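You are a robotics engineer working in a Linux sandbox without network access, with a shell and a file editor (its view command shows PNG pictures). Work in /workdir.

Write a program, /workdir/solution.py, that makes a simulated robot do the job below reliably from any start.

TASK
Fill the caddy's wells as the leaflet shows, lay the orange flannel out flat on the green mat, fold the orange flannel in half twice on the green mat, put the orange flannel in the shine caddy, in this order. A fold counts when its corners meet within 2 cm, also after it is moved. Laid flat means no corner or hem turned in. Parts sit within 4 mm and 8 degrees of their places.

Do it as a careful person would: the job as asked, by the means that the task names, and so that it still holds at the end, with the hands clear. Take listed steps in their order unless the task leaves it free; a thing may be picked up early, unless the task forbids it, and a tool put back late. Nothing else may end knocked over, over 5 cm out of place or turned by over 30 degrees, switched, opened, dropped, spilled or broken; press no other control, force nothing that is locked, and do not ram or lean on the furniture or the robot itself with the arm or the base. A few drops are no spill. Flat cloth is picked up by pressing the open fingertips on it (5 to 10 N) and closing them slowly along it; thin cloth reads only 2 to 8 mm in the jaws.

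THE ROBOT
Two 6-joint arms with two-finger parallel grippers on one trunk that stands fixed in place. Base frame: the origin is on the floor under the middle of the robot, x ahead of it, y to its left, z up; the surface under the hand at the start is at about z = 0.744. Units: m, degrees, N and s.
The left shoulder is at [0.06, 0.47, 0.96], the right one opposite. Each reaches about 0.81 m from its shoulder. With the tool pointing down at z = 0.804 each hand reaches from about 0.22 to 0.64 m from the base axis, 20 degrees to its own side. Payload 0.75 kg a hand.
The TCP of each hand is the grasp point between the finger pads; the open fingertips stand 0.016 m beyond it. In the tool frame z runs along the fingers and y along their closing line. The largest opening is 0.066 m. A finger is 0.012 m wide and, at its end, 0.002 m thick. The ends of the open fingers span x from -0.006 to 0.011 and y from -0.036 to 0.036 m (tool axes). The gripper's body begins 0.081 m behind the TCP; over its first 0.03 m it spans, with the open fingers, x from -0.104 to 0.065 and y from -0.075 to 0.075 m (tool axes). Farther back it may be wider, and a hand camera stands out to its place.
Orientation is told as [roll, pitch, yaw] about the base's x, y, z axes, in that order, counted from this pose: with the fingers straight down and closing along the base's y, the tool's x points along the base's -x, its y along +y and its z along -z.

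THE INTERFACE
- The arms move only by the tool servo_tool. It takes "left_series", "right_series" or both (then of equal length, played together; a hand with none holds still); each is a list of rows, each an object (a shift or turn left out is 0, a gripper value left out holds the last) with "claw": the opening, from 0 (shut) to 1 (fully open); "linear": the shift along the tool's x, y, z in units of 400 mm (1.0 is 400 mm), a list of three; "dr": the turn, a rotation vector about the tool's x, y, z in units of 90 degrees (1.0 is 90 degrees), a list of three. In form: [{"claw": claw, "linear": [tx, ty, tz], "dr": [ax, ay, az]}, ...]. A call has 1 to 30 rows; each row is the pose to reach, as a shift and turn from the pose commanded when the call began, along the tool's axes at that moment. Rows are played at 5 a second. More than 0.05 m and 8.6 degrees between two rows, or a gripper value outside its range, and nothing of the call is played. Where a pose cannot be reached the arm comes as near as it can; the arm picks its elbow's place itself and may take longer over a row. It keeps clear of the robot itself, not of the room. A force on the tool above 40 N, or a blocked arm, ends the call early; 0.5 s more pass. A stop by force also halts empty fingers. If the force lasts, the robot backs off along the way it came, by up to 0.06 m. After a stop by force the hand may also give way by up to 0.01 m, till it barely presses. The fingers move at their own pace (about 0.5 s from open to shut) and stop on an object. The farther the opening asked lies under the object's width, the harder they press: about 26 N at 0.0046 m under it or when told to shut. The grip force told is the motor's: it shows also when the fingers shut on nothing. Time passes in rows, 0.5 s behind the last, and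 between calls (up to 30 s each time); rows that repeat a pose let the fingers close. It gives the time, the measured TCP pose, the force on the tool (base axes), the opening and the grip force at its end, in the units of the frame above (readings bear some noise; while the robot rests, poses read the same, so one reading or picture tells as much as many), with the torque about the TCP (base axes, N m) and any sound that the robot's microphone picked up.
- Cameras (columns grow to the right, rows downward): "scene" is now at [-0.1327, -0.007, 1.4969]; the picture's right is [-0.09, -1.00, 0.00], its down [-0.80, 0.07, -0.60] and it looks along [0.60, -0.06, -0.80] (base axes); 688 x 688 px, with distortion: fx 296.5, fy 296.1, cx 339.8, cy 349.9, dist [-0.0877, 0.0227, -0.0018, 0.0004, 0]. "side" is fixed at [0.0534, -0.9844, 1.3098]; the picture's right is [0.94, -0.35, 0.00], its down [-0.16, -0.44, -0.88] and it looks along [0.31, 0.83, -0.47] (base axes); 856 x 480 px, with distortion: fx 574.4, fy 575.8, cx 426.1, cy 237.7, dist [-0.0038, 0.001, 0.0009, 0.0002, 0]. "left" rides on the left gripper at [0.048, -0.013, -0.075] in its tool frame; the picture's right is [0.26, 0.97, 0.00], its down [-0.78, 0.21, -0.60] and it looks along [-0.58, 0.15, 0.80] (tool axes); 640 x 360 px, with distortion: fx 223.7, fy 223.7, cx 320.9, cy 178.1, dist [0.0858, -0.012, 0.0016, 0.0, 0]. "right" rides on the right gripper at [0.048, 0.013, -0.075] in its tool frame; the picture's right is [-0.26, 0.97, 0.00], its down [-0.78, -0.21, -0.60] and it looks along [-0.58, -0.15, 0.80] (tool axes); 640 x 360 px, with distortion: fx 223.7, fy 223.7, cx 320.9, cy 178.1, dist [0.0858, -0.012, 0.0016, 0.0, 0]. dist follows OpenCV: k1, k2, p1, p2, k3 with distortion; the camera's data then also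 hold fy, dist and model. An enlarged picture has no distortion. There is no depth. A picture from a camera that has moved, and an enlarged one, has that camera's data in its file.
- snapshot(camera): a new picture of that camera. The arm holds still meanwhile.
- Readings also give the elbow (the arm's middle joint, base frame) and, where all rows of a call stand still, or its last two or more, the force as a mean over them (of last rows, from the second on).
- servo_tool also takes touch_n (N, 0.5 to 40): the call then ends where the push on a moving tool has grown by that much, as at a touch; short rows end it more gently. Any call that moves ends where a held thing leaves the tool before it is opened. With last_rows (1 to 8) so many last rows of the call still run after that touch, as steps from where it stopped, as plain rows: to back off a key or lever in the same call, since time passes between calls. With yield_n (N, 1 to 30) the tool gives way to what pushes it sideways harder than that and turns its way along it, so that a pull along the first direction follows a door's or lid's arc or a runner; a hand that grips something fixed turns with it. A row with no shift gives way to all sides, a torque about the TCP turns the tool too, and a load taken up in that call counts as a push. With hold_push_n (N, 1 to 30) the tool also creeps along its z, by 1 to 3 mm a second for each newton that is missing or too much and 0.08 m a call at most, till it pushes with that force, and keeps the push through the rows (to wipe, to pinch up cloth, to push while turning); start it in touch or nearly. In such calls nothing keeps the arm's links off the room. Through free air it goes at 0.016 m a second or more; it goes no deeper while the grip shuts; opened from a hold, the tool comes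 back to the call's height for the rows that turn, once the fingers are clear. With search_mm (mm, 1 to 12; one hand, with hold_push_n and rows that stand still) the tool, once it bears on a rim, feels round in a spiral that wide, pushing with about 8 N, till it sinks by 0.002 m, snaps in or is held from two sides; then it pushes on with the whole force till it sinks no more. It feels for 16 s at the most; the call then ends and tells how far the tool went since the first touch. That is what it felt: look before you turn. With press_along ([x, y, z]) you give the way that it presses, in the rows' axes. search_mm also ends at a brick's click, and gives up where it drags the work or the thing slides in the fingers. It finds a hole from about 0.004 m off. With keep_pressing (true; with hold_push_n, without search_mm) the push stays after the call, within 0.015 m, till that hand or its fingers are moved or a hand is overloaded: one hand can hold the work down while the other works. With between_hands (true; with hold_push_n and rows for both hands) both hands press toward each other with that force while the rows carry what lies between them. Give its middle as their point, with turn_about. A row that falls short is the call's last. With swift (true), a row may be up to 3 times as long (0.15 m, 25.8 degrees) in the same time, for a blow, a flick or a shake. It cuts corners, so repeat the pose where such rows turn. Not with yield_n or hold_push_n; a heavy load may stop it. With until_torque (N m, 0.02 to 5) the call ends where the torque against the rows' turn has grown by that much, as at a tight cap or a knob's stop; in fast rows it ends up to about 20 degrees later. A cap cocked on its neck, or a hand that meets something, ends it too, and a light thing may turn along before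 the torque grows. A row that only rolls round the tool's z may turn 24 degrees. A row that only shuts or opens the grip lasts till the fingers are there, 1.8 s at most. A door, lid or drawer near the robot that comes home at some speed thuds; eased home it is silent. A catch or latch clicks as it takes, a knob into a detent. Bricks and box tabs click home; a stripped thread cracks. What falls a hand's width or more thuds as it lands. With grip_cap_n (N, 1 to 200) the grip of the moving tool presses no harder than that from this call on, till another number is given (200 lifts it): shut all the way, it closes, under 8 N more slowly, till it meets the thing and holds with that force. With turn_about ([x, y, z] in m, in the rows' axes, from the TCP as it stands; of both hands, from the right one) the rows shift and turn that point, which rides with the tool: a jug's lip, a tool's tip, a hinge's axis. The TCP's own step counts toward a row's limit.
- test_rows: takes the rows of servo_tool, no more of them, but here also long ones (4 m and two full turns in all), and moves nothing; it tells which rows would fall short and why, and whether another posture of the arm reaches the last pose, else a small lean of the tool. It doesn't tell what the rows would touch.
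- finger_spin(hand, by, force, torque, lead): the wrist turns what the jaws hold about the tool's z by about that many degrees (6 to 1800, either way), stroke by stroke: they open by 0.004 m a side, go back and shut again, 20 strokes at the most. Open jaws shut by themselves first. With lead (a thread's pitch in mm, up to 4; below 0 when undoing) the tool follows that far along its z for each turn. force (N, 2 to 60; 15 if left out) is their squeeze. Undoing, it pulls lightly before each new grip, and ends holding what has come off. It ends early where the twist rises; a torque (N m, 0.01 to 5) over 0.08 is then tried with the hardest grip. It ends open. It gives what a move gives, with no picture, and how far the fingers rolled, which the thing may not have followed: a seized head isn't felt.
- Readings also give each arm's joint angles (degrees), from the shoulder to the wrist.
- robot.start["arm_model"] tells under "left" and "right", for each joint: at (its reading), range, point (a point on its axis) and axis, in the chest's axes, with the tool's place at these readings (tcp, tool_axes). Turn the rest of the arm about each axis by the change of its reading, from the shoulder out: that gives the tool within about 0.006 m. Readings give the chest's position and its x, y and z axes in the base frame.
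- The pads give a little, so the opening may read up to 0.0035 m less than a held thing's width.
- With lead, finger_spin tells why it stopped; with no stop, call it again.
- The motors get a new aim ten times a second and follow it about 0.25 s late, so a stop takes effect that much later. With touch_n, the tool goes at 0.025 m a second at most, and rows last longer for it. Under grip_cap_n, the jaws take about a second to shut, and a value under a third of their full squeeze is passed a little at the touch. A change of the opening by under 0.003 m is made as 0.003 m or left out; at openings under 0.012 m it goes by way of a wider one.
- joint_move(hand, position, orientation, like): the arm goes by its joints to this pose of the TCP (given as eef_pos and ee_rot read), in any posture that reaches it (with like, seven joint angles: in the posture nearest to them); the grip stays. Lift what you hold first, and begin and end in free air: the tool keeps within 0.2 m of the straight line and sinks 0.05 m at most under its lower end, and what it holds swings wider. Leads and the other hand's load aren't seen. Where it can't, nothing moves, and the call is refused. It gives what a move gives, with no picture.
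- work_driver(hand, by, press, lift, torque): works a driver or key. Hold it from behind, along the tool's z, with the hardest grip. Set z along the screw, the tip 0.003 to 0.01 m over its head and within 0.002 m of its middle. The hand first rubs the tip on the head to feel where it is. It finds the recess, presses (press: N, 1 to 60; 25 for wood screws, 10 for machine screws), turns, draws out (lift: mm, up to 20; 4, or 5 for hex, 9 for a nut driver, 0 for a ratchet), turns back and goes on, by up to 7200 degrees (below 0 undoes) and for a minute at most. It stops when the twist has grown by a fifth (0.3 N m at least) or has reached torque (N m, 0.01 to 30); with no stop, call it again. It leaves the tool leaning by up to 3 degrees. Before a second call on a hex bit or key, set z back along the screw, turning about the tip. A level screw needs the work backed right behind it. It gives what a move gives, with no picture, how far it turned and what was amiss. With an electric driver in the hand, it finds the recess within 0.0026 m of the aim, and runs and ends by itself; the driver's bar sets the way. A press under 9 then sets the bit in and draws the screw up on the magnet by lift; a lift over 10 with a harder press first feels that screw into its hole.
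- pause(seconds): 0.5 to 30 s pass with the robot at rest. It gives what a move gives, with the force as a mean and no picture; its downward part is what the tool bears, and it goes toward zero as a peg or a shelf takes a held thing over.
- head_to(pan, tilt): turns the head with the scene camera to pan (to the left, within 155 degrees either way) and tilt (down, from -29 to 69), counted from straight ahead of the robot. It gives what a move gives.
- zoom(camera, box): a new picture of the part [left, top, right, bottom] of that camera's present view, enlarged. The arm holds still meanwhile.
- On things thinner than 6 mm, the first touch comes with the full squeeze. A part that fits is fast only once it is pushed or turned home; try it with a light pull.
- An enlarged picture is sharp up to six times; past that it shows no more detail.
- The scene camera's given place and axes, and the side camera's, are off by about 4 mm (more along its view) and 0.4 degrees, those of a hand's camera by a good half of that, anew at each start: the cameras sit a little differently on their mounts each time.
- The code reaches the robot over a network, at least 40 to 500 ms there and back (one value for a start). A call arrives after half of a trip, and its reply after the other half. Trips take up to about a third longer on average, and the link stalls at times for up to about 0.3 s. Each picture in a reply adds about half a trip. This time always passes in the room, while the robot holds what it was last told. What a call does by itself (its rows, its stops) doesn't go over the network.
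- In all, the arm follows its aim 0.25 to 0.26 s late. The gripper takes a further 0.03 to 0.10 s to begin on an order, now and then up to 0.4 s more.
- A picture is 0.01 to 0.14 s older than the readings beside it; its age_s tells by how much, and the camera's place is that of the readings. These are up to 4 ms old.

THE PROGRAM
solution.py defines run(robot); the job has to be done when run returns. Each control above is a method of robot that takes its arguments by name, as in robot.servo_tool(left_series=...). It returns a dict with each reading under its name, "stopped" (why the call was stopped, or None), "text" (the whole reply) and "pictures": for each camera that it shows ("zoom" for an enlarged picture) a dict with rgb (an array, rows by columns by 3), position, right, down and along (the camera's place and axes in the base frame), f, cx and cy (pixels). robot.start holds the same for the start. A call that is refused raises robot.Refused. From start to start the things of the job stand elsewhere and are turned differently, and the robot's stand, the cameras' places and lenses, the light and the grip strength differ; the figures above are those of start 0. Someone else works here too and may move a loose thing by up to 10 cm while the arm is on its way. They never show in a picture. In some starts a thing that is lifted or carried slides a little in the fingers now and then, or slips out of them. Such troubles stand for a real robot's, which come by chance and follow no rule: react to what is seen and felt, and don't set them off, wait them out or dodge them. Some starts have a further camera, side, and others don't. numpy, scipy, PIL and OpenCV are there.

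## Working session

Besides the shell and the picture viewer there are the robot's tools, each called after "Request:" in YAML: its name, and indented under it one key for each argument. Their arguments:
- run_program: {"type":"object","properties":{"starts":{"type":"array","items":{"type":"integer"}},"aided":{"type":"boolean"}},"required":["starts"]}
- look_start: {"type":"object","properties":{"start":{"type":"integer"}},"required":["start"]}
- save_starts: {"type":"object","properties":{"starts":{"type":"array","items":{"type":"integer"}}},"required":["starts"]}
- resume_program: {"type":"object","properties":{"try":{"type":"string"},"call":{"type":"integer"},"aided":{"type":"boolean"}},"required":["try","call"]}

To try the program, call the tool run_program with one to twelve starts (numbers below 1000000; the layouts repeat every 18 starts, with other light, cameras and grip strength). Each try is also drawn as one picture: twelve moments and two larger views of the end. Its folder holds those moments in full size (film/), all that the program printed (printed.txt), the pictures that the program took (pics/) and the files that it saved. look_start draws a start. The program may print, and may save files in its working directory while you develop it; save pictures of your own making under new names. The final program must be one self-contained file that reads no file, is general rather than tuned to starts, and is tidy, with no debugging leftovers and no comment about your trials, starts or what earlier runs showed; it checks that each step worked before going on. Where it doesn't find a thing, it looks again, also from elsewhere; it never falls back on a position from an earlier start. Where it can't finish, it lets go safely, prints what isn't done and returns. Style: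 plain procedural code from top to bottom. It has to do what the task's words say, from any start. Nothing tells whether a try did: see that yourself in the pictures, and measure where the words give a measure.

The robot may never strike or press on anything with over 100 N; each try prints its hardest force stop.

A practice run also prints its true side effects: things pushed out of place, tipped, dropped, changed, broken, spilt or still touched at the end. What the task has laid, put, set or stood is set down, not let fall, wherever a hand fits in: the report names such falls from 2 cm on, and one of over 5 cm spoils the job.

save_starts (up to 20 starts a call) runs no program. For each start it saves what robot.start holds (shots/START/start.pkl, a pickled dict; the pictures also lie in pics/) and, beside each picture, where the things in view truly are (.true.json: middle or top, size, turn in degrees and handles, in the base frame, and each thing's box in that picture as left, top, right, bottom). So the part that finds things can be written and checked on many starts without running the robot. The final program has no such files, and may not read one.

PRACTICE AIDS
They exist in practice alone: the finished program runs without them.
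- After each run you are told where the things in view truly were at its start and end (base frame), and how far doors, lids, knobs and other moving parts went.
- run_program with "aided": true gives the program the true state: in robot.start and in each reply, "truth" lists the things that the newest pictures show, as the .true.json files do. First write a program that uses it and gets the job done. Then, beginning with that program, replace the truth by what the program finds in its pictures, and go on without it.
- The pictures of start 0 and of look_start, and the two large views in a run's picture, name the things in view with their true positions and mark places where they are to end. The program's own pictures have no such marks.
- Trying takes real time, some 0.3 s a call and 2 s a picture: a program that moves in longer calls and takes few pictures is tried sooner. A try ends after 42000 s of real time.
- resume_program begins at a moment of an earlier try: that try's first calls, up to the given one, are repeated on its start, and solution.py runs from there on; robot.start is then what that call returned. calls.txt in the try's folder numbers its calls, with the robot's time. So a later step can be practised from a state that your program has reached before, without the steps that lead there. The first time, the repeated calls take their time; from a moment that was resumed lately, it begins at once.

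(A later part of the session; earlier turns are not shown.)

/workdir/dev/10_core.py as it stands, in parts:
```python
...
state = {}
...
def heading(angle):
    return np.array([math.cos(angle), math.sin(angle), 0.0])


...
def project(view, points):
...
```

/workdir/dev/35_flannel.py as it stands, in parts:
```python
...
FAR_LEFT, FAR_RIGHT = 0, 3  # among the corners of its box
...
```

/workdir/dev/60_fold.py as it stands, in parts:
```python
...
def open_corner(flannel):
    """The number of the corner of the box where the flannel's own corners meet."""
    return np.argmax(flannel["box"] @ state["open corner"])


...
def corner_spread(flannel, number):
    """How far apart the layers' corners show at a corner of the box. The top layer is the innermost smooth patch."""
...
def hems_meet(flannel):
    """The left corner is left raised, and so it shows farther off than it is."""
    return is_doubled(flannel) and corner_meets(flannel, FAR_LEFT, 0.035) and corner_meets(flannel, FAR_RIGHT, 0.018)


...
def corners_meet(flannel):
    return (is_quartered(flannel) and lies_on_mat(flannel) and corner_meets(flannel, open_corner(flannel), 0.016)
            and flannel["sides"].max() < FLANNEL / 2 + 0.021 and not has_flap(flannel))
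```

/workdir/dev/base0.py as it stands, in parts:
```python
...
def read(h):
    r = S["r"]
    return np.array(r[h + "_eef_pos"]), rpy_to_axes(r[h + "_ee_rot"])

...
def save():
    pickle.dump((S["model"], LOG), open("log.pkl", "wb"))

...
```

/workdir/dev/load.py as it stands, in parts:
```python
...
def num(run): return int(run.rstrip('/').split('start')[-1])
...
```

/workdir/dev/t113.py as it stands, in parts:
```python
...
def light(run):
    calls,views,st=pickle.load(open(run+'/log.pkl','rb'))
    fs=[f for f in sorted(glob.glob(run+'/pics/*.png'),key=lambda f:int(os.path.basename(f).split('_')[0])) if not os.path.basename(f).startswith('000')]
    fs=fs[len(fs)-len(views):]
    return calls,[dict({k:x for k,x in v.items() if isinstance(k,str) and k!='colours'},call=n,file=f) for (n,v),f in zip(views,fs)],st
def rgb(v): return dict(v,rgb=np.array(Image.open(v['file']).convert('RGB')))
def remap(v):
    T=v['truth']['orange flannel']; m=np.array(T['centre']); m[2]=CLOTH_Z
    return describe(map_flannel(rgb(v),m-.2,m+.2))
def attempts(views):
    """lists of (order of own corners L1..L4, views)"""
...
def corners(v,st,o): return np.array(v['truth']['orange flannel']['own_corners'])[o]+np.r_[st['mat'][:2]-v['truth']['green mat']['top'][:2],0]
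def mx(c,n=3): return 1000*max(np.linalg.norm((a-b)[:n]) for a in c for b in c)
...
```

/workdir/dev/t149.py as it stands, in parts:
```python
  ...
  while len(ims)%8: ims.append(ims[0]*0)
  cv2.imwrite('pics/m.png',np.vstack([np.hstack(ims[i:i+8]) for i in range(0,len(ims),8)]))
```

```bash
cd /workdir && cat dev/60_fold.py dev/70_stow.py dev/80_job.py
```

```text
# ---------------------------------------------------------------- folding

# The way of the hands over the fold: reach beyond it and height, as shares of the cloth between it and the jaws.
FOLD_PATH = np.array([(-0.69, 0.55), (-0.32, 0.81), (0.05, 0.85), (0.42, 0.67), (0.69, 0.39), (0.88, 0.2), (1.0, 0.13)])
PEEL = 0.008  # how much higher and further they go with two layers
FINE_CELL = 0.0004


def look_beyond(start, near, far, width):
    """An enlarged view of the bench between two reaches beyond a frame, and that region's low and high corner."""
    middle = from_frame(start, [(near + far) / 2, 0.0, 0.0])
    region = corners_of(np.r_[middle[:2], start[2]], ((far - near) / 2, width / 2), CLOTH_Z)
    return scene_zoom(region), region.min(0), region.max(0)


def on_mat(point, half):
    """The place nearest to a point where a cloth, this long and wide from its middle, lies on the mat."""
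    room = MAT_HALF - np.r_[half, 0.0]
    return from_frame(state["mat"], np.clip(to_frame(state["mat"], point), 0.012 - room, room - (0.001, 0.01, 0.0)))[:2]


def draw_taut(flannel, hold):
    """Pulls the flannel toward the robot by the held hem. Gives the frame midway between the hands."""
    aside = on_mat(flannel["middle"], flannel["sides"][1:3] / 2)[1]
    start = np.array([min(0.275, state["mat"][0] - 0.087), aside, state["mat"][2]])
    carry_hem(start, [(0.025, 0.022), (0.0, 0.022)], hold, 0.01)
    settle(HANDS, 0.002, 1)
    return start


def fold_line(start, span, doubled):
    """The point of the taut flannel's middle stripe that lies beyond the left hand, and the bearing to fold it along.

    That is square to the stripe. The doubled flannel is folded along its length, so that its open corners meet."""
    flannel = map_flannel(*look_beyond(start, 0.07, 0.28, span + 0.11))
    VIEWS[-1][1]["tag"] = "look taut"; cloth("taut")
    if flannel is None:
        raise Trouble("the held flannel was not seen")
    flannel["middle"] = from_frame(start, [FLANNEL / 2 - HEM, 0.0, CLOTH_Z])
    bearings = [start[2] + np.radians(about + np.arange(-12, 12, 0.25)) for about in (0, 90)]
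    across, along = (middle_line(flannel, fan)[0] for fan in bearings)
    point = tips_of("left")[:2] - across[:2] * (across @ at_height(tips_of("left"), 1.0))
    log("FOLD LINE", point, "across %.1f along %.1f" % (math.degrees(bearing(across)), math.degrees(bearing(along)) - 90))
    return at_height(point, MAT_Z), bearing(along) - math.pi / 2 if doubled else bearing(across)


def layer_left(start, span):
    """Whether some of the flannel stayed on the mat where the hands have lifted its hem."""
    view, low, high = look_beyond(start, -0.045, 0.005, span + 0.08)
    VIEWS[-1][1]["tag"] = "look lifted"; cloth("lifted")
    area = opened(tints_at(view, level_grid(low, high, CELL, CLOTH_Z))[0] > 0.6, 3).sum() * CELL ** 2
    log("LEFT %.0f" % (1e6 * area))
    return area > 0.0005


def fold_path(ends, lengths, yaw, pitch, peel):
    """Poses of the hands on their way over the fold to two ends. With a peel, they go higher and roll the fold on."""
    peels = peel * np.interp(FOLD_PATH[:, 1], (FOLD_PATH[-1, 1], FOLD_PATH[:, 1].max()), (0, 1))
    ahead = heading(yaw)
    return [hem_poses(ends + np.outer(lengths, (reach - 1) * ahead + height * UP) + more * (ahead + UP), yaw, pitch)
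            for (reach, height), more in zip(FOLD_PATH, peels)]


def shortfall(view, frame):
    """By how much the held corners will fall short of the far ones, as their stripe and that far edge show."""
    grid = level_grid((-0.075, -0.05), (0.06, -0.02), CELL, CLOTH_Z)
    warmth, redness, _ = tints_at(view, from_frame(frame, grid))
    reaches, is_cloth = grid[:, 0, 0], warmth > 0.5
    if is_cloth.mean() < 0.3:
        return 0.0
    bare = opened(~is_cloth, 5) & (reaches > 0.004)[:, None] | (reaches > 0.055)[:, None]
    edge = np.median(reaches[bare.argmax(0)])
    contrast = line_contrast(stripes_in(warmth, redness, is_cloth).T)[:, reaches[7:-7] < -0.018]
    stripe = np.median([reaches[7 + part.mean(0).argmax()] for part in np.array_split(contrast, 3)])
    return edge - stripe - 0.068


def sidestep(view, frame):
    """How far to the left the held corners have to go, so that the stripe that runs over the fold lies on itself."""
    grid = level_grid((-0.075, -0.07), (0.04, -0.002), CELL, CLOTH_Z + 0.004)
    warmth, redness, _ = tints_at(view, from_frame(frame, grid))
    is_cloth = warmth > 0.5
    if is_cloth.mean() < 0.3:
        return 0.0
    contrast = line_contrast(stripes_in(warmth, redness, is_cloth) * is_cloth) * is_cloth[:, 7:-7]
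    profiles = np.array([contrast[rows].sum(0) / max(is_cloth[rows].sum(0).max(), 5)
                         for rows in (slice(0, 25), slice(35, 60), slice(85, 115))])
    clear = profiles.max(1) > 0.035
    behind, held, lying = np.where(clear, grid[0, 7 + profiles.argmax(1), 1], -0.058)  # there the picture ends
    return 0.8 * (lying - held + 1.5 * (behind - held) + 0.006) * clear[:2].all()


def lay_on_corners(ends, lengths, yaw, pitch):
    """Takes the held hem over the fold again till the left hand's camera shows it over the far one.

    Just pulling it there would drag the whole flannel."""
    peel = PEEL
    for tolerance in (0.0045, 0.005, 0.006, 0.008):
        view, frame = hand_view("left"), np.r_[tips_of("left")[:2], yaw]
        VIEWS[-1][1]["tag"] = "s laid"; cloth("laid")
        short = np.clip(shortfall(view, frame), -0.02, np.clip(leaflet_room(ends[0]) - 0.018, 0.0, 0.015))
        aside = np.clip(sidestep(view, frame), -0.012, 0.012)
        log("MISFIT short %.1f aside %.1f" % (1000 * short, 1000 * aside))
        if max(abs(short), abs(aside)) < tolerance:
            return
        pivot, angle = ends[0] - lengths[0] * heading(yaw), aside / lengths[0]
        ends = pivot + (ends - pivot) @ turn(UP * angle).T + short * heading(yaw)
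        yaw, peel = yaw + angle / 2, np.clip(peel + 1.5 * short, -0.015, 0.035)
        path = fold_path(ends, lengths, yaw, pitch, peel)
        follow_both(path[-2:1:-1] + path[3:], 0.015)
        settle(HANDS, 0.0015, 2)


def fold(flannel, gaps, pitch, doubled):
    """Both hands pinch the near hem, these gaps from its ends, and carry it onto the far one.

    Each goes to its mirror image beyond the fold: the cloth doesn't shear, so any other way would skew the fold."""
    spots = near_spots(flannel, gaps)
    span = line_of(spots["left"][0], spots["right"][0])[2]
    grips = (hem_grips(spots, pitch, roll=3.5 * doubled, depth=depth) for depth in np.arange(0.01, 0.026, 0.003))
    poses = next(filter(None, grips), None)
    if poses is None:
        raise Trouble("the flannel's hem is out of reach")
    if not pinch_hem(poses, spots):
        return
    start = draw_taut(flannel, (span, pitch))
    point, yaw = fold_line(start, span, doubled)
    tips = np.array([at_height(tips_of(hand), MAT_Z) for hand in HANDS])
    lengths = np.clip((point - tips) @ heading(yaw), 0.075, 0.13)
    log("LENGTHS", np.round(1000 * lengths))
    ends = tips + np.outer(2 * lengths + 0.005 * doubled, heading(yaw))
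    path = fold_path(ends, lengths, yaw, pitch, PEEL * doubled)
    follow_both(path[:1], 0.015)
    if doubled and layer_left(start, span) or not holding(HANDS):
        carry_hem(start, [(0.0, 0.022), (-0.01, 0.012)], (span, pitch), 0.015)
    else:
        follow_both(path[1:], 0.015)
        settle(HANDS, 0.0015, 2)
        if doubled:
            lay_on_corners(ends, lengths, yaw, pitch)
        peek(HANDS, "laid")
    let_go(HANDS)


def first_fold(flannel):
    fold(flannel, (0.016, 0.016), FACE_TO_FACE, False)


def second_fold(flannel):
    """The left hand keeps so near the closed edge that it stands on both layers, whichever of them is the wider."""
    fold(flannel, (flannel["sides"][2] - 0.111, 0.014), BACK_TO_BACK, True)


def corner_ways(flannel, number):
    """The ways along both sides from a corner of the box."""
    return np.array([level(flannel["box"][(number + k) % 4] - flannel["box"][number]) for k in (1, -1)])


def stripe_misses(flannel, number, parts):
    """How much too far from a corner of the box the top layer's stripes run, along each side, in so many parts."""
    corner, ways = flannel["box"][number], corner_ways(flannel, number)
    lines = corner + np.array([[0.115 * ways[1], 0.025 * ways[1]], [0.025 * ways[0], 0.115 * ways[0]]])
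    return np.array([stripe_depths(flannel, start, end, parts, 0.042) for start, end in lines]) - FIRST_STRIPE


def top_corner(flannel, number, height):
    """Where a corner of the top layer belongs, at a height over the mat, as its stripes tell."""
    point = flannel["box"][number] + (stripe_misses(flannel, number, 1)[:, 0] + 0.004) @ corner_ways(flannel, number)
    return point + height * (state["lens"]["position"] - point) / (state["lens"]["position"] - point)[2]


def corner_spot(flannel, number, height, way):
    """The spot at a top corner's end of the hem that lies across the side to the next corner (way 1) or last (-1)."""
    inward, along = corner_ways(flannel, number)[::way]
    return top_corner(flannel, number, height) + 0.013 * along, inward


def stroke_strip(flannel):
    stroke_hem(top_corner(flannel, FAR_LEFT, 0.003), top_corner(flannel, FAR_RIGHT, 0.003), FACE_TO_FACE)


def crimp_strip(flannel):
    """Only the corner that will lie inside. The other is taken better while it is a little raised."""
    crimp(*corner_spot(flannel, FAR_RIGHT, 0.003, -1))


def strip_frame(flannel):
    """The frame of the doubled flannel, with x from its closed edge to its open one."""
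    return flannel["frame"] + [0.0, 0.0, math.pi / 2 * (flannel["sides"][0] < flannel["sides"][1])]


def turn_strip(flannel):
    """Presses both hands on the doubled flannel and turns it, so that its closed edge lies on the right.

    The right hand presses more firmly, as it tends to rise while it reaches out."""
    end = np.r_[on_mat([0.425, 0.0, 0.0], (FLANNEL / 2, FLANNEL / 4)), state["mat"][2] + math.pi / 2 + 0.06]
    path = [side_by_side({hand: (from_frame(frame, [-0.01, 0.1 * SIDE[hand], MAT_Z + 0.004]), frame[2],
                                 8 * outward(hand, np.r_[frame[:2], 0.0])) for hand in HANDS})
            for frame in np.linspace(strip_frame(flannel), end, 9)]
    approach(path[0])
    go(path[0], 0.03 * UP, step=0.02, jaws=0.0)
    press(path[0], 4.0 + 1.5 * state["repeats"])
    bear_down(["right"], 5.5 + 2.5 * state["repeats"])
    follow_both(path[1:], 0.008)
    rise(HANDS, 0.06 * UP)


def stroke_packet(flannel):
    stroke_hem(top_corner(flannel, FAR_LEFT, 0.007), top_corner(flannel, FAR_RIGHT, 0.007), BACK_TO_BACK)


def turn_packet(flannel):
    """Presses both fingertips on the twice folded flannel, draws it near and turns its open corner toward the robot."""
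    start = flannel["box"].mean(0)
    end = np.r_[on_mat([min(0.42, state["mat"][0] + 0.04), -0.08, 0.0], (0.095, 0.095)), CLOTH_Z]
    facing = bearing(outward("right", start)) - 0.25
    path = [pressing("right", start + math.sin(angle) * (end - start), facing + angle)
            for angle in np.linspace(0, math.pi / 2, 9)]
    if None in path:
        raise Trouble("the folded flannel is out of reach")
    approach({"right": path[0]})
    go({"right": path[0]}, 0.03 * UP, step=0.02, jaws=FULL_OPENING)
    press({"right": path[0]}, 4.0)
    follow({"right": path[1:]}, step=0.008)
    state["open corner"] = heading(0.7 * math.pi)
    rise(["right"], 0.06 * UP)


def crimp_packet(flannel):
    crimp(*corner_spot(flannel, open_corner(flannel), 0.007, 1))


def open_corner(flannel):
    """The number of the corner of the box where the flannel's own corners meet."""
    return np.argmax(flannel["box"] @ state["open corner"])


def has_shape(flannel, share, width, length):
    """Whether the flannel covers this share of its area, in a rectangle of about this size."""
    return (abs(flannel["area"] / FLANNEL ** 2 - share - 0.025) < 0.05 and flannel["gaps"].max() < 0.028
            and np.abs(flannel["sides"] - [width, length] * 2 - 0.004).max() < 0.028)


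def lies_on_mat(flannel):
    return overhang(flannel["box"]) < 0.025


def shade_slopes(flannel, number, low, high):
    """A fine grid so far along both sides from a corner of the box, and how steeply the shade changes along each."""
    points = flannel["box"][number] + level_grid(low, high, FINE_CELL, 0.0)[..., :2] @ corner_ways(flannel, number)
    shade = sample(log_colours(flannel["view"], 0.5)[..., :2].mean(-1), project(flannel["view"], points))
    return points, np.abs(np.gradient(cv2.GaussianBlur(shade, (0, 0), 1.0)))


def corner_spread(flannel, number):
    """How far apart the layers' corners show at a corner of the box. The top layer is the innermost smooth patch."""
    points, slopes = shade_slopes(flannel, number, (-0.016, -0.016), (0.05, 0.05))
    slopes, ways, inner = np.hypot(*slopes), corner_ways(flannel, number), np.s_[100:, 100:]
    smooth = (slopes < 2.5 * np.median(slopes[inner])) & (mapped(flannel, "mask", points) > 0.5)
    top = max(patches(opened(smooth, 9), 50), key=lambda patch: patch[inner].sum(), default=None)
    if top is None:
        return FLANNEL
    tips = np.array([places[np.argmin(places @ (heading(math.radians(angle))[:2] @ ways))] for places, angles in
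                     ((points[top], [45]), (flannel["outline"], [20, 45, 70])) for angle in angles])
    return np.linalg.norm(tips[:, None] - tips, axis=2).max()


def has_flap(flannel):
    """Whether an edge runs slantwise over the top of the twice folded flannel."""
    slopes = shade_slopes(flannel, FAR_LEFT, (0.022, 0.022), flannel["sides"][1::-1] - 0.022)[1]
    return np.sum(slopes.min(0) > 0.02) * FINE_CELL ** 2 > 0.00015


def corner_meets(flannel, number, spread):
    """Whether the top layer's stripes put its corner over the outermost one, and all show within this spread."""
    misses = np.median(stripe_misses(flannel, number, 3), 1)
    log("MEETS", number, np.round(1000 * misses), "gap %.0f spread %.1f" % (1000 * flannel["gaps"][number], 1000 * corner_spread(flannel, number)))
    return (max(np.linalg.norm(misses), flannel["gaps"][number]) < 0.017 + state["leeway"]
            and corner_spread(flannel, number) < spread + state["leeway"])


def is_doubled(flannel):
    return lies_on_mat(flannel) and (has_shape(flannel, 0.5, FLANNEL, FLANNEL / 2)
                                     or has_shape(flannel, 0.5, FLANNEL / 2, FLANNEL))


def hems_meet(flannel):
    """The left corner is left raised, and so it shows farther off than it is."""
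    return is_doubled(flannel) and corner_meets(flannel, FAR_LEFT, 0.035) and corner_meets(flannel, FAR_RIGHT, 0.018)


def is_lengthwise(flannel):
    return is_doubled(flannel) and abs(strip_frame(flannel)[2] - state["mat"][2] - math.pi / 2) < 0.14


def is_quartered(flannel):
    return has_shape(flannel, 0.25, FLANNEL / 2, FLANNEL / 2)


def corners_meet(flannel):
    return (is_quartered(flannel) and lies_on_mat(flannel) and corner_meets(flannel, open_corner(flannel), 0.016)
            and flannel["sides"].max() < FLANNEL / 2 + 0.021 and not has_flap(flannel))


# ---------------------------------------------------------------- putting the flannel in the caddy

TRAY_MIDDLE = np.array([0.04, 0.0, 0.0])  # in the caddy's frame
TRAY_HALF = np.array([0.0975, 0.115])
# The way of the closed corner over the tray's left wall: left of the tray's middle, height over its floor, and turn.
STOW_PATH = ((0.2, 0.023, -0.2), (0.15, 0.05, -0.4), (0.08, 0.05, -0.6), (0.0, 0.05, -0.6), (-0.05, 0.03, -0.6),
             (-0.07, 0.008, -0.6))


def stow(flannel):
    """The right hand pinches the closed corner, which keeps the layers together, and draws it into the tray."""
    find_caddy([])
    corner = flannel["box"][open_corner(flannel) - 2]
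    inward = level(flannel["box"].mean(0) - corner)
    pose = pressing("right", corner + 0.017 * inward, bearing(np.cross(inward, UP)), 0, 3.0 * inward)
    if pose is None:
        raise Trouble("the folded flannel is out of reach")
    approach({"right": pose})
    if not pinch({"right": pose}, {"right": 0.023 * inward}, 0.05, 9.0, 0.012 * UP):
        return
    log("THICK %.4f" % thickness("right")); cloth("up")
    start = to_frame(state["caddy"], held_point("right")) - TRAY_MIDDLE
    stages = [stage for stage in STOW_PATH[:-1] if stage[0] < start[1]] + [STOW_PATH[-1]]
    follow({"right": [carrying("right", from_frame(state["caddy"], TRAY_MIDDLE + [0.016, left, TRAY_Z + height]),
                               state["caddy"][2] + math.pi / 4 + angle) for left, height, angle in stages]}, step=0.012)
    cloth("laid")
    state["open corner"] = heading(math.pi / 2)
    set_jaws({"right": 0.03}, 4)
    go(goals(["right"]), 0.09 * UP, step=0.015)


def is_stowed(flannel):
    inside = np.abs(to_frame(state["caddy"], flannel["box"]) - TRAY_MIDDLE)[:, :2] < TRAY_HALF + (0.025, 0.008)
    return is_quartered(flannel) and inside.all() and corner_meets(flannel, open_corner(flannel), 0.023)


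# ---------------------------------------------------------------- the job

TASKS = ("fill the caddy's wells", "lay the flannel flat on the mat", "fold it twice", "put it in the caddy")
# The steps of folding, each with the test of what it needs and the test of its outcome.
FOLDING = ((is_flat, first_fold, is_doubled), (is_doubled, stroke_strip, is_doubled),
           (is_doubled, crimp_strip, hems_meet), (is_doubled, turn_strip, is_lengthwise),
           (is_lengthwise, second_fold, is_quartered), (is_quartered, stroke_packet, is_quartered),
           (is_quartered, turn_packet, is_quartered), (is_quartered, crimp_packet, corners_meet))
ATTEMPTS = 9


def get_ready():
    """Finds the mat and the caddy, and measures how the hands differ from their readings."""
    park(HANDS)
    survey()
    for hand in HANDS:
        calibrate(hand)
        park([hand])
    state["ready"] = True


def carry_out(steps, flannel):
    """Takes steps in turn, and repeats one that fell short as long as the flannel allows. Gives the flannel's map."""
    for as_needed, step, as_wanted in steps:
        for repeats in range(3):
            state["repeats"] = repeats
            step(flannel)
            release()
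            flannel = seen("look " + step.__name__)[0]
            if as_wanted(flannel):
                break
            log("NOT", as_wanted.__name__)
            if repeats == 2 or not as_needed(flannel):
                raise Trouble(f"the flannel did not lie as it should after {step.__name__}")
    return flannel


def fold_and_put_away():
    """Lays the flannel flat, folds it twice and puts it in the caddy. Spoilt folds are shaken out first."""
    if state["done"] > 1:
        hang_out(look_at_flannel(), state["open corner"])
        release()
    state["done"] = 1
    flannel = lay_flat()
    state["done"], state["open corner"] = 2, heading(math.pi / 4)
    flannel = carry_out(FOLDING, flannel)
    state["done"] = 3
    carry_out([(corners_meet, stow, is_stowed)], flannel)
    state["done"] = 4


def do_the_rest():
    """Does what is not done yet, and makes sure at the end that the wells are still filled."""
    if not state["ready"]:
        get_ready()
    if state["done"] == 0:
        fill_wells()
    if state["done"] < len(TASKS):
        fold_and_put_away()
    fill_wells()


def let_go_safely():
    """Sets down a part or lays down the flannel, if a hand holds it, and clears the hands away."""
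    for hand in HANDS:
        if opening(hand) > 0.015 and state["readings"][hand + "_finger_force"] > 10:
            for _ in range(2):
                play({hand: [state["aim"][hand]] * 25}, **push_down([hand], 3.0))
                take_stock(hand)
            withdraw(hand, PARTS[0])
    release()


def work(robot):
    begin(robot)
    state.update(ready=False, done=0, filled=[])
    for attempt in range(ATTEMPTS):
        state["leeway"] = 0.0005 * attempt  # the margin kept under the allowed 2 cm shrinks as attempts run out
        try:
            do_the_rest()
            return
        except Exception as trouble:
            print("A step failed:", trouble)
            log("FAILED", trouble if isinstance(trouble, Trouble) else __import__("traceback").format_exc())
            with contextlib.suppress(Trouble, robot.Refused):
                let_go_safely()
    undone = TASKS[:len(state["filled"]) < len(PARTS)] + TASKS[max(state["done"], 1):]
    print("Not done:", "; ".join(undone) or "the last look at the wells")
```

```bash
cd /workdir && cat dev/e62.py dev/t113.py; for s in 48 54 55 56 59; do echo == $s; grep -E "MEETS|NOT|MISFIT|FAILED|LEFT" runs/124_start$s/log.txt | cut -c1-120 | head -14; done
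```

```text
def viewpoint(hand, point, azimuth, leans, height, back):
    for lean in leans:
        axes = tool_axes(azimuth + math.pi, -math.radians(lean) * heading(azimuth))
        camera = axes @ (state["mount"][hand][0] - FINGERTIP)
        pose = tips_at(at_height(point + back * heading(azimuth) - camera, height), axes)
        if is_free(hand, *pose, FULL_OPENING) and is_free(hand, *shifted(pose, -0.02 * heading(0)), FULL_OPENING):
            return pose
    return None


def hand_zoom(hand, point):
    lens = corrected_hand(dict(LENS[hand], hand=hand, joints=read_joints(hand)), state["errors"][hand])
    half = np.array([64.0, 36.0])
    middle = np.clip(project(lens, point), half, (640, 360) - half)
    return hand_view(hand, np.r_[middle - half, middle + half])


LENS = {}


def corner_views(flannel, tag, tray=False):
    k = open_corner(flannel)
    point = at_height(flannel["box"][k] + 0.004 * corner_ways(flannel, k).sum(0), MAT_Z + 0.009)
    plan = ({"right": [(a, (10, 0, -10), 0.795, 0.12) for a in (50, 95, 140)] + [(140, (-10, 0, 10), 0.82, 0.03)]} if tray else
            {"left": [(a, (30, 20, 10, 0), 0.765, 0.15) for a in (145, 115, 80, 45)],
             "right": [(a, (30, 20, 10, 0), 0.772, 0.15) for a in (240,)] + [(240, (0, 10, -10), 0.82, 0.04)]})
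    for hand, stands in plan.items():
        poses = [(a, b, viewpoint(hand, point, math.radians(a), l, h, b)) for a, l, h, b in stands]
        log("STANDS", hand, [(a, p is not None and round(math.degrees(np.linalg.norm(attitude(p[1])[1])))) for a, b, p in poses])
        poses = [p for p in poses if p[2] is not None]
        if poses:
            approach({hand: poses[0][2]})
        for a, b, pose in poses:
            go({hand: pose}, step=0.035, jaws=FULL_OPENING)
            hand_zoom(hand, point)
            VIEWS[-1][1]["tag"] = "c %s %s" % (tag, a if b > 0.1 else "top")
        go(goals([hand]), 0.05 * UP, step=0.04)
        park([hand])


def diagonal_crimp(flannel, inside, wide, narrow):
    k = open_corner(flannel)
    inward = level(corner_ways(flannel, k).sum(0))
    for hand, pose, way in itertools.islice(grips_at(top_corner(flannel, k, 0.007), inward, depth=inside + wide / 2), 1):
        log("DIAG", hand, top_corner(flannel, k, 0.007), "%.0f %.0f" % (math.degrees(bearing(inward)), math.degrees(bearing(way))))
        come_over({hand: shifted(pose, 0.02 * way)})
        go({hand: pose}, 0.02 * way + 0.028 * UP, step=0.02, jaws=wide)
        settle([hand], 0.0015, 1)
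        press({hand: pose}, 8.0)
        hand_view(hand); VIEWS[-1][1]["tag"] = "d pressed"
        set_jaws({hand: narrow}, 7)
        hand_view(hand); VIEWS[-1][1]["tag"] = "d ridge"
        set_jaws({hand: wide + 0.005}, 8)
        rise([hand], 0.06 * UP)
    release()


def experiment(robot):
    begin(robot)
    LENS.update({hand: robot.start["pictures"][hand] for hand in HANDS})
    state.update(ready=False, done=0, filled=[], leeway=0.0, repeats=0)
    get_ready()
    fill_wells()
    flannel = lay_flat()
    state["done"], state["open corner"] = 2, heading(math.pi / 4)
    flannel = carry_out(FOLDING[:2] + ((is_doubled, crimp_strip, is_doubled),) + FOLDING[3:-1], flannel)
    corner_views(flannel, "turned")
    crimp_packet(flannel)
    release()
    flannel = seen("look crimp_packet")[0]
    corner_views(flannel, "crimped")
    diagonal_crimp(flannel, 0.006, 0.036, 0.018)
    flannel = seen("look diag1")[0]
    corner_views(flannel, "diag1")
    stow(flannel)
    release()
    flannel = seen("look stow")[0]
    corner_views(flannel, "stowed", True)


run = guarded(experiment)
# per attempt: corners by layer in the packet's frame (n2 toward the fold-2 hem, n1 toward the open side), relative to L1. t113.py tags runs...
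exec(open('dev/load.py').read())
def log(*a): pass
def light(run):
    calls,views,st=pickle.load(open(run+'/log.pkl','rb'))
    fs=[f for f in sorted(glob.glob(run+'/pics/*.png'),key=lambda f:int(os.path.basename(f).split('_')[0])) if not os.path.basename(f).startswith('000')]
    fs=fs[len(fs)-len(views):]
    return calls,[dict({k:x for k,x in v.items() if isinstance(k,str) and k!='colours'},call=n,file=f) for (n,v),f in zip(views,fs)],st
def rgb(v): return dict(v,rgb=np.array(Image.open(v['file']).convert('RGB')))
def remap(v):
    T=v['truth']['orange flannel']; m=np.array(T['centre']); m[2]=CLOTH_Z
    return describe(map_flannel(rgb(v),m-.2,m+.2))
def attempts(views):
    """lists of (order of own corners L1..L4, views)"""
    out=[]; last=None
    for v in views:
        t=v.get('tag','')
        if t.startswith('look round'): last=v
        elif t:
            if last is not None and ('taut' in t or 'first_fold' in t):
                c0=np.array(last['truth']['orange flannel']['own_corners'])
                far=np.argsort(-c0[:,0]); A=far[:2][np.argsort(c0[far[:2],1])]; B=far[2:][np.argsort(c0[far[2:],1])]
                out.append(([A[0],B[0],B[1],A[1]],[last])); last=None
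            if out and last is None: out[-1][1].append(v)
    return out
def corners(v,st,o): return np.array(v['truth']['orange flannel']['own_corners'])[o]+np.r_[st['mat'][:2]-v['truth']['green mat']['top'][:2],0]
def mx(c,n=3): return 1000*max(np.linalg.norm((a-b)[:n]) for a in c for b in c)
if sys.argv[0].endswith('t113.py'):
  tags=sys.argv[1].split(',')
  for run in sys.argv[2:]:
    calls,views,st=light(run); state.update(st)
    for n,(o,vs) in enumerate(attempts(views)):
      for v in vs:
        if not any(v['tag'][5:].startswith(t) for t in tags): continue
        f=remap(v); c=corners(v,st,o)
        k=np.linalg.norm(f['box']-c.mean(0),axis=1).argmin(); b=f['box']
        n2=level(b[k]-b[(k+1)%4]); n1=np.cross(UP,n2); R=np.array([n2,n1,UP]).T
        rel=lambda p:'(%3.0f %3.0f %2.0f)'%tuple(1000*(p-c[0])@R)
        print('%3d.%d %-8s'%(num(run),n,v['tag'][5:13]),'z%.0f'%(1000*c[0,2]-744),*[rel(p) for p in c[1:]],'max %2.0f xy %2.0f'%(mx(c),mx(c,2)),'top',rel(top_corner(f,k,.007))[1:8],'box',rel(b[k])[1:8],'gap %.0f'%(1000*f['gaps'][k]))
== 48
690 t1124 LEFT 0
694 t1131 MISFIT short -8.0 aside 9.2
698 t1138 MISFIT short -6.0 aside 1.6
700 t1144 MISFIT short 3.0 aside 1.2
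== 54
510 t935 LEFT 0
514 t943 MISFIT short 1.0 aside -0.4
== 55
511 t852 NOT is_lengthwise
546 t915 LEFT 0
550 t922 MISFIT short 2.0 aside -4.0
== 56
507 t844 LEFT 48
511 t851 MISFIT short -12.0 aside 12.0
515 t858 MISFIT short -5.0 aside 12.0
519 t866 MISFIT short 1.0 aside -0.0
== 59
462 t717 LEFT 282
465 t723 MISFIT short -10.0 aside -12.0
469 t731 MISFIT short 1.0 aside -2.0
```

```bash
cd /workdir && cat > dev/t151.py <<'EOF'
# fold-1 corners per stage, with the checks. t151.py runs...
import sys
exec(open('dev/t113.py').read())
for run in sys.argv[1:]:
    calls,views,st=light(run); state.update(st); state['leeway']=0
    for n,(o,vs) in enumerate(attempts(views)):
      s='%3d.%d'%(num(run),n)
      for v in vs:
        t=v['tag'][5:]
        if not t.startswith(('first_fold','stroke_strip','crimp_strip','turn_strip','second_fold')): continue
        c=corners(v,st,o)
        s+=' | %s %2.0f %2.0f'%(t[:6],1000*np.linalg.norm(c[0]-c[1]),1000*np.linalg.norm(c[2]-c[3]))
        if t.startswith('crimp_strip'):
            f=remap(v); s+=' [%s spr %.0f %.0f]'%(hems_meet(f),1000*corner_spread(f,FAR_RIGHT),1000*corner_spread(f,FAR_LEFT))
      for v in vs:
        if v['tag']=='look crimp_packet':
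            f=remap(v); state['open corner']=heading(0.7*math.pi); s+=' | packet %2.0f [%s spr %.0f]'%(mx(corners(v,st,o)),corners_meet(f),1000*corner_spread(f,open_corner(f)))
      print(s)
EOF
python3 dev/t151.py runs/124_*
```

```text
 48.0 | first_ 28 26 | stroke 25 19 | crimp_ 30 20 [False spr 21 16] | turn_s 31 20 | second 30 26 | packet 39 [True spr 12]
 49.0 | first_ 10  3 | stroke  8  3 | crimp_  4  3 [True spr 2 4] | turn_s  4  2 | second  4 25 | packet 20 [False spr 22]
 50.0 | first_ 44 58 | stroke 22 17 | crimp_ 16 17 [True spr 3 12] | turn_s 21 17 | second 12 18 | packet 25 [False spr 16]
 51.0 | first_ 40 45 | stroke 14 27 | crimp_ 27 27 [True spr 9 20] | turn_s 28 27 | turn_s 28 28 | second  4 23 | packet 19 [True spr 13]
 52.0 | first_ 14 23 | stroke  7 16 | crimp_  7 15 [True spr 8 6] | turn_s  6 16 | second  6 14 | packet 10 [True spr 10]
 53.0 | first_ 39 41 | stroke  5  9 | crimp_  2  9 [True spr 4 9] | turn_s  2  9 | second  3 16 | packet 21 [False spr 18]
 54.0 | first_ 26  9 | stroke 24  8 | crimp_ 26  8 [False spr 25 5] | turn_s 26  7 | second 23 27 | packet 32 [False spr 21]
 55.0 | first_ 24 13 | stroke 23 14 | crimp_ 26 12 [True spr 3 15] | turn_s 26 11 | turn_s 25 10 | second 22 40 | packet 31 [False spr 17]
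 56.0 | first_ 17 12 | stroke 11 19 | crimp_ 12 19 [False spr 22 5] | turn_s 12 16 | second 13 141 | packet 141 [False spr 2]
 57.0 | first_ 14 15 | stroke 11  9 | crimp_  9  7 [True spr 2 4] | turn_s 10  8 | second 10 27 | packet 18 [False spr 22]
 58.0 | first_ 24 27 | stroke 19 18 | crimp_ 19 19 [True spr 6 2] | turn_s 18 19 | second 16 18 | packet 10 [True spr 7]
 59.0 | first_ 14  8 | stroke 10  8 | crimp_  8  8 [True spr 12 3] | turn_s  8  8 | second  5 137 | packet 140 [False spr 13]
```

```bash
cd /workdir && cat > dev/t152.py <<'EOF'
# hand views of corners with true corners projected. t152.py tag runs...
import sys
exec(open('dev/t113.py').read())
tag=sys.argv[1]; rows=[]
for run in sys.argv[2:]:
    calls,views,st=light(run); state.update(st)
    o,vs=attempts(views)[-1]
    row=[]
    for v in vs:
        if not v['tag'].startswith('c '+tag): continue
        v=rgb(v); im=v['rgb'].copy(); c=corners(v,st,o)
        p=project(v,c)
        for k,q in enumerate(p): cv2.circle(im,(int(q[0]),int(q[1])),4,[(255,0,0),(0,255,0),(0,0,255),(255,255,255)][k],1)
        cv2.putText(im,'%d %s %.0f'%(num(run),v['tag'][2:],mx(c)),(5,22),0,0.7,(255,255,255),2)
        row.append(cv2.resize(im,(384,216),interpolation=cv2.INTER_AREA))
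    rows.append(row)
n=max(map(len,rows))
Image.fromarray(np.vstack([np.hstack(r+[np.zeros_like(r[0])]*(n-len(r))) for r in rows])).save('pics/m.png')
print(im.shape,n)
EOF
python3 dev/t152.py crimped runs/124_start{48,49,50,51,52,53}
```

```text
(358, 640, 3) 6
```

View /workdir/pics/m.png

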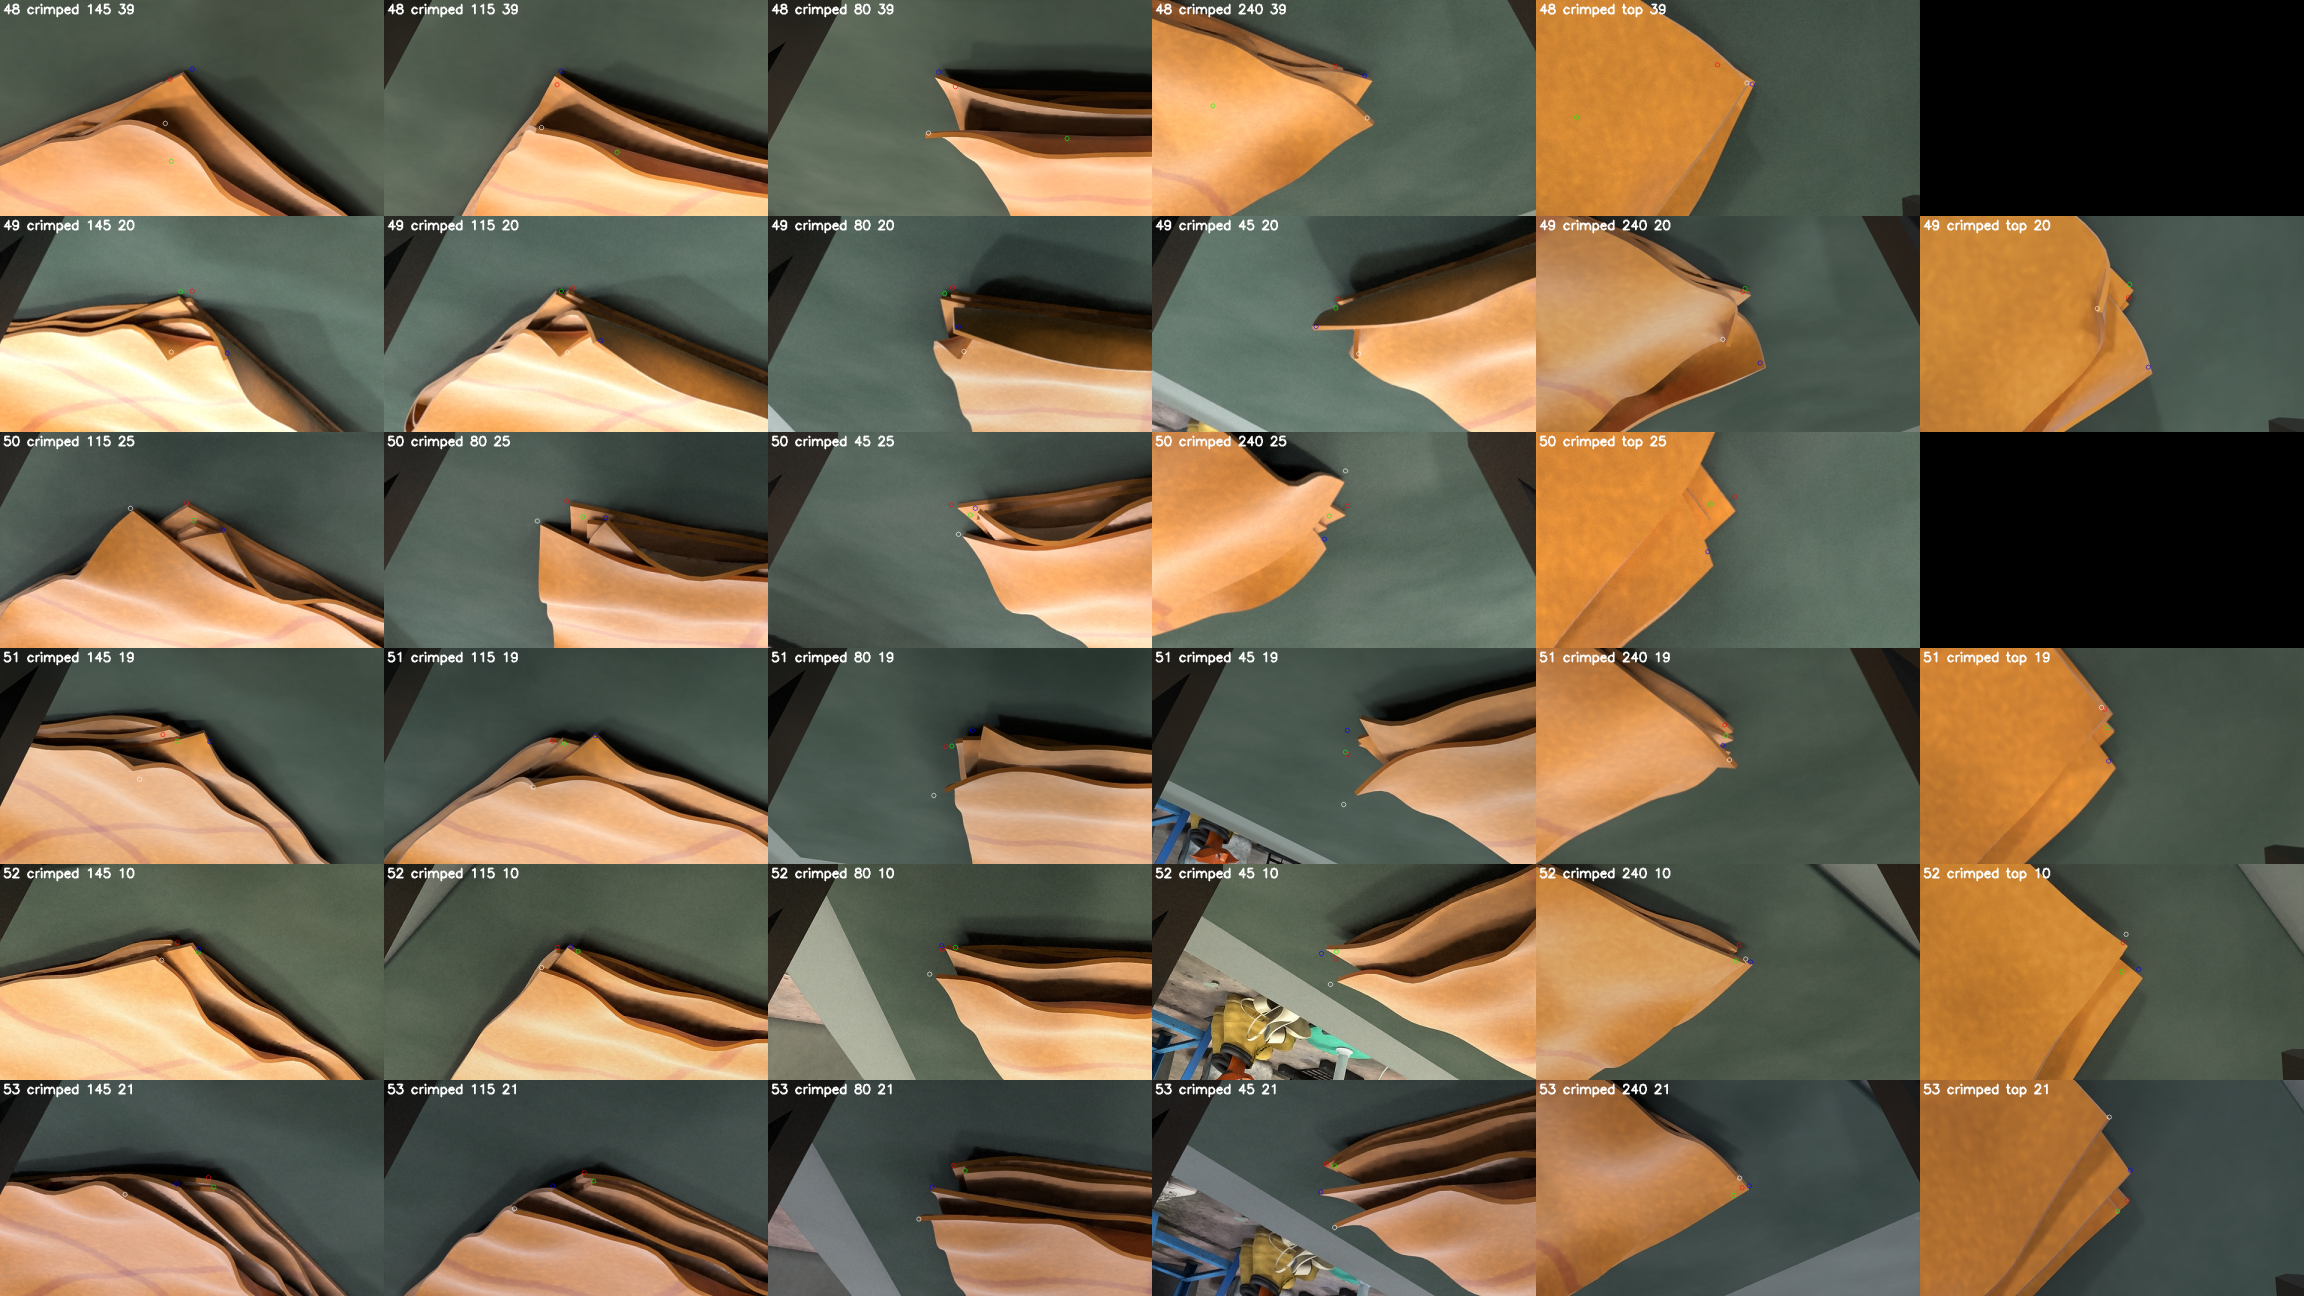

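```bash
cd /workdir && sed -i 's/(384,216)/(int(os.environ.get("W",384)),int(os.environ.get("W",384))*9\/\/16)/' dev/t152.py && cat >> dev/t152.py <<'EOF'
if os.environ.get('TWO'):
    a=np.array(Image.open('pics/m.png')); h=a.shape[0]//2
    Image.fromarray(np.hstack([a[:h],a[h:2*h]])).save('pics/m.png')
EOF
W=288 TWO=1 python3 dev/t152.py stowed runs/124_start*
```

```text
(358, 640, 3) 4
```

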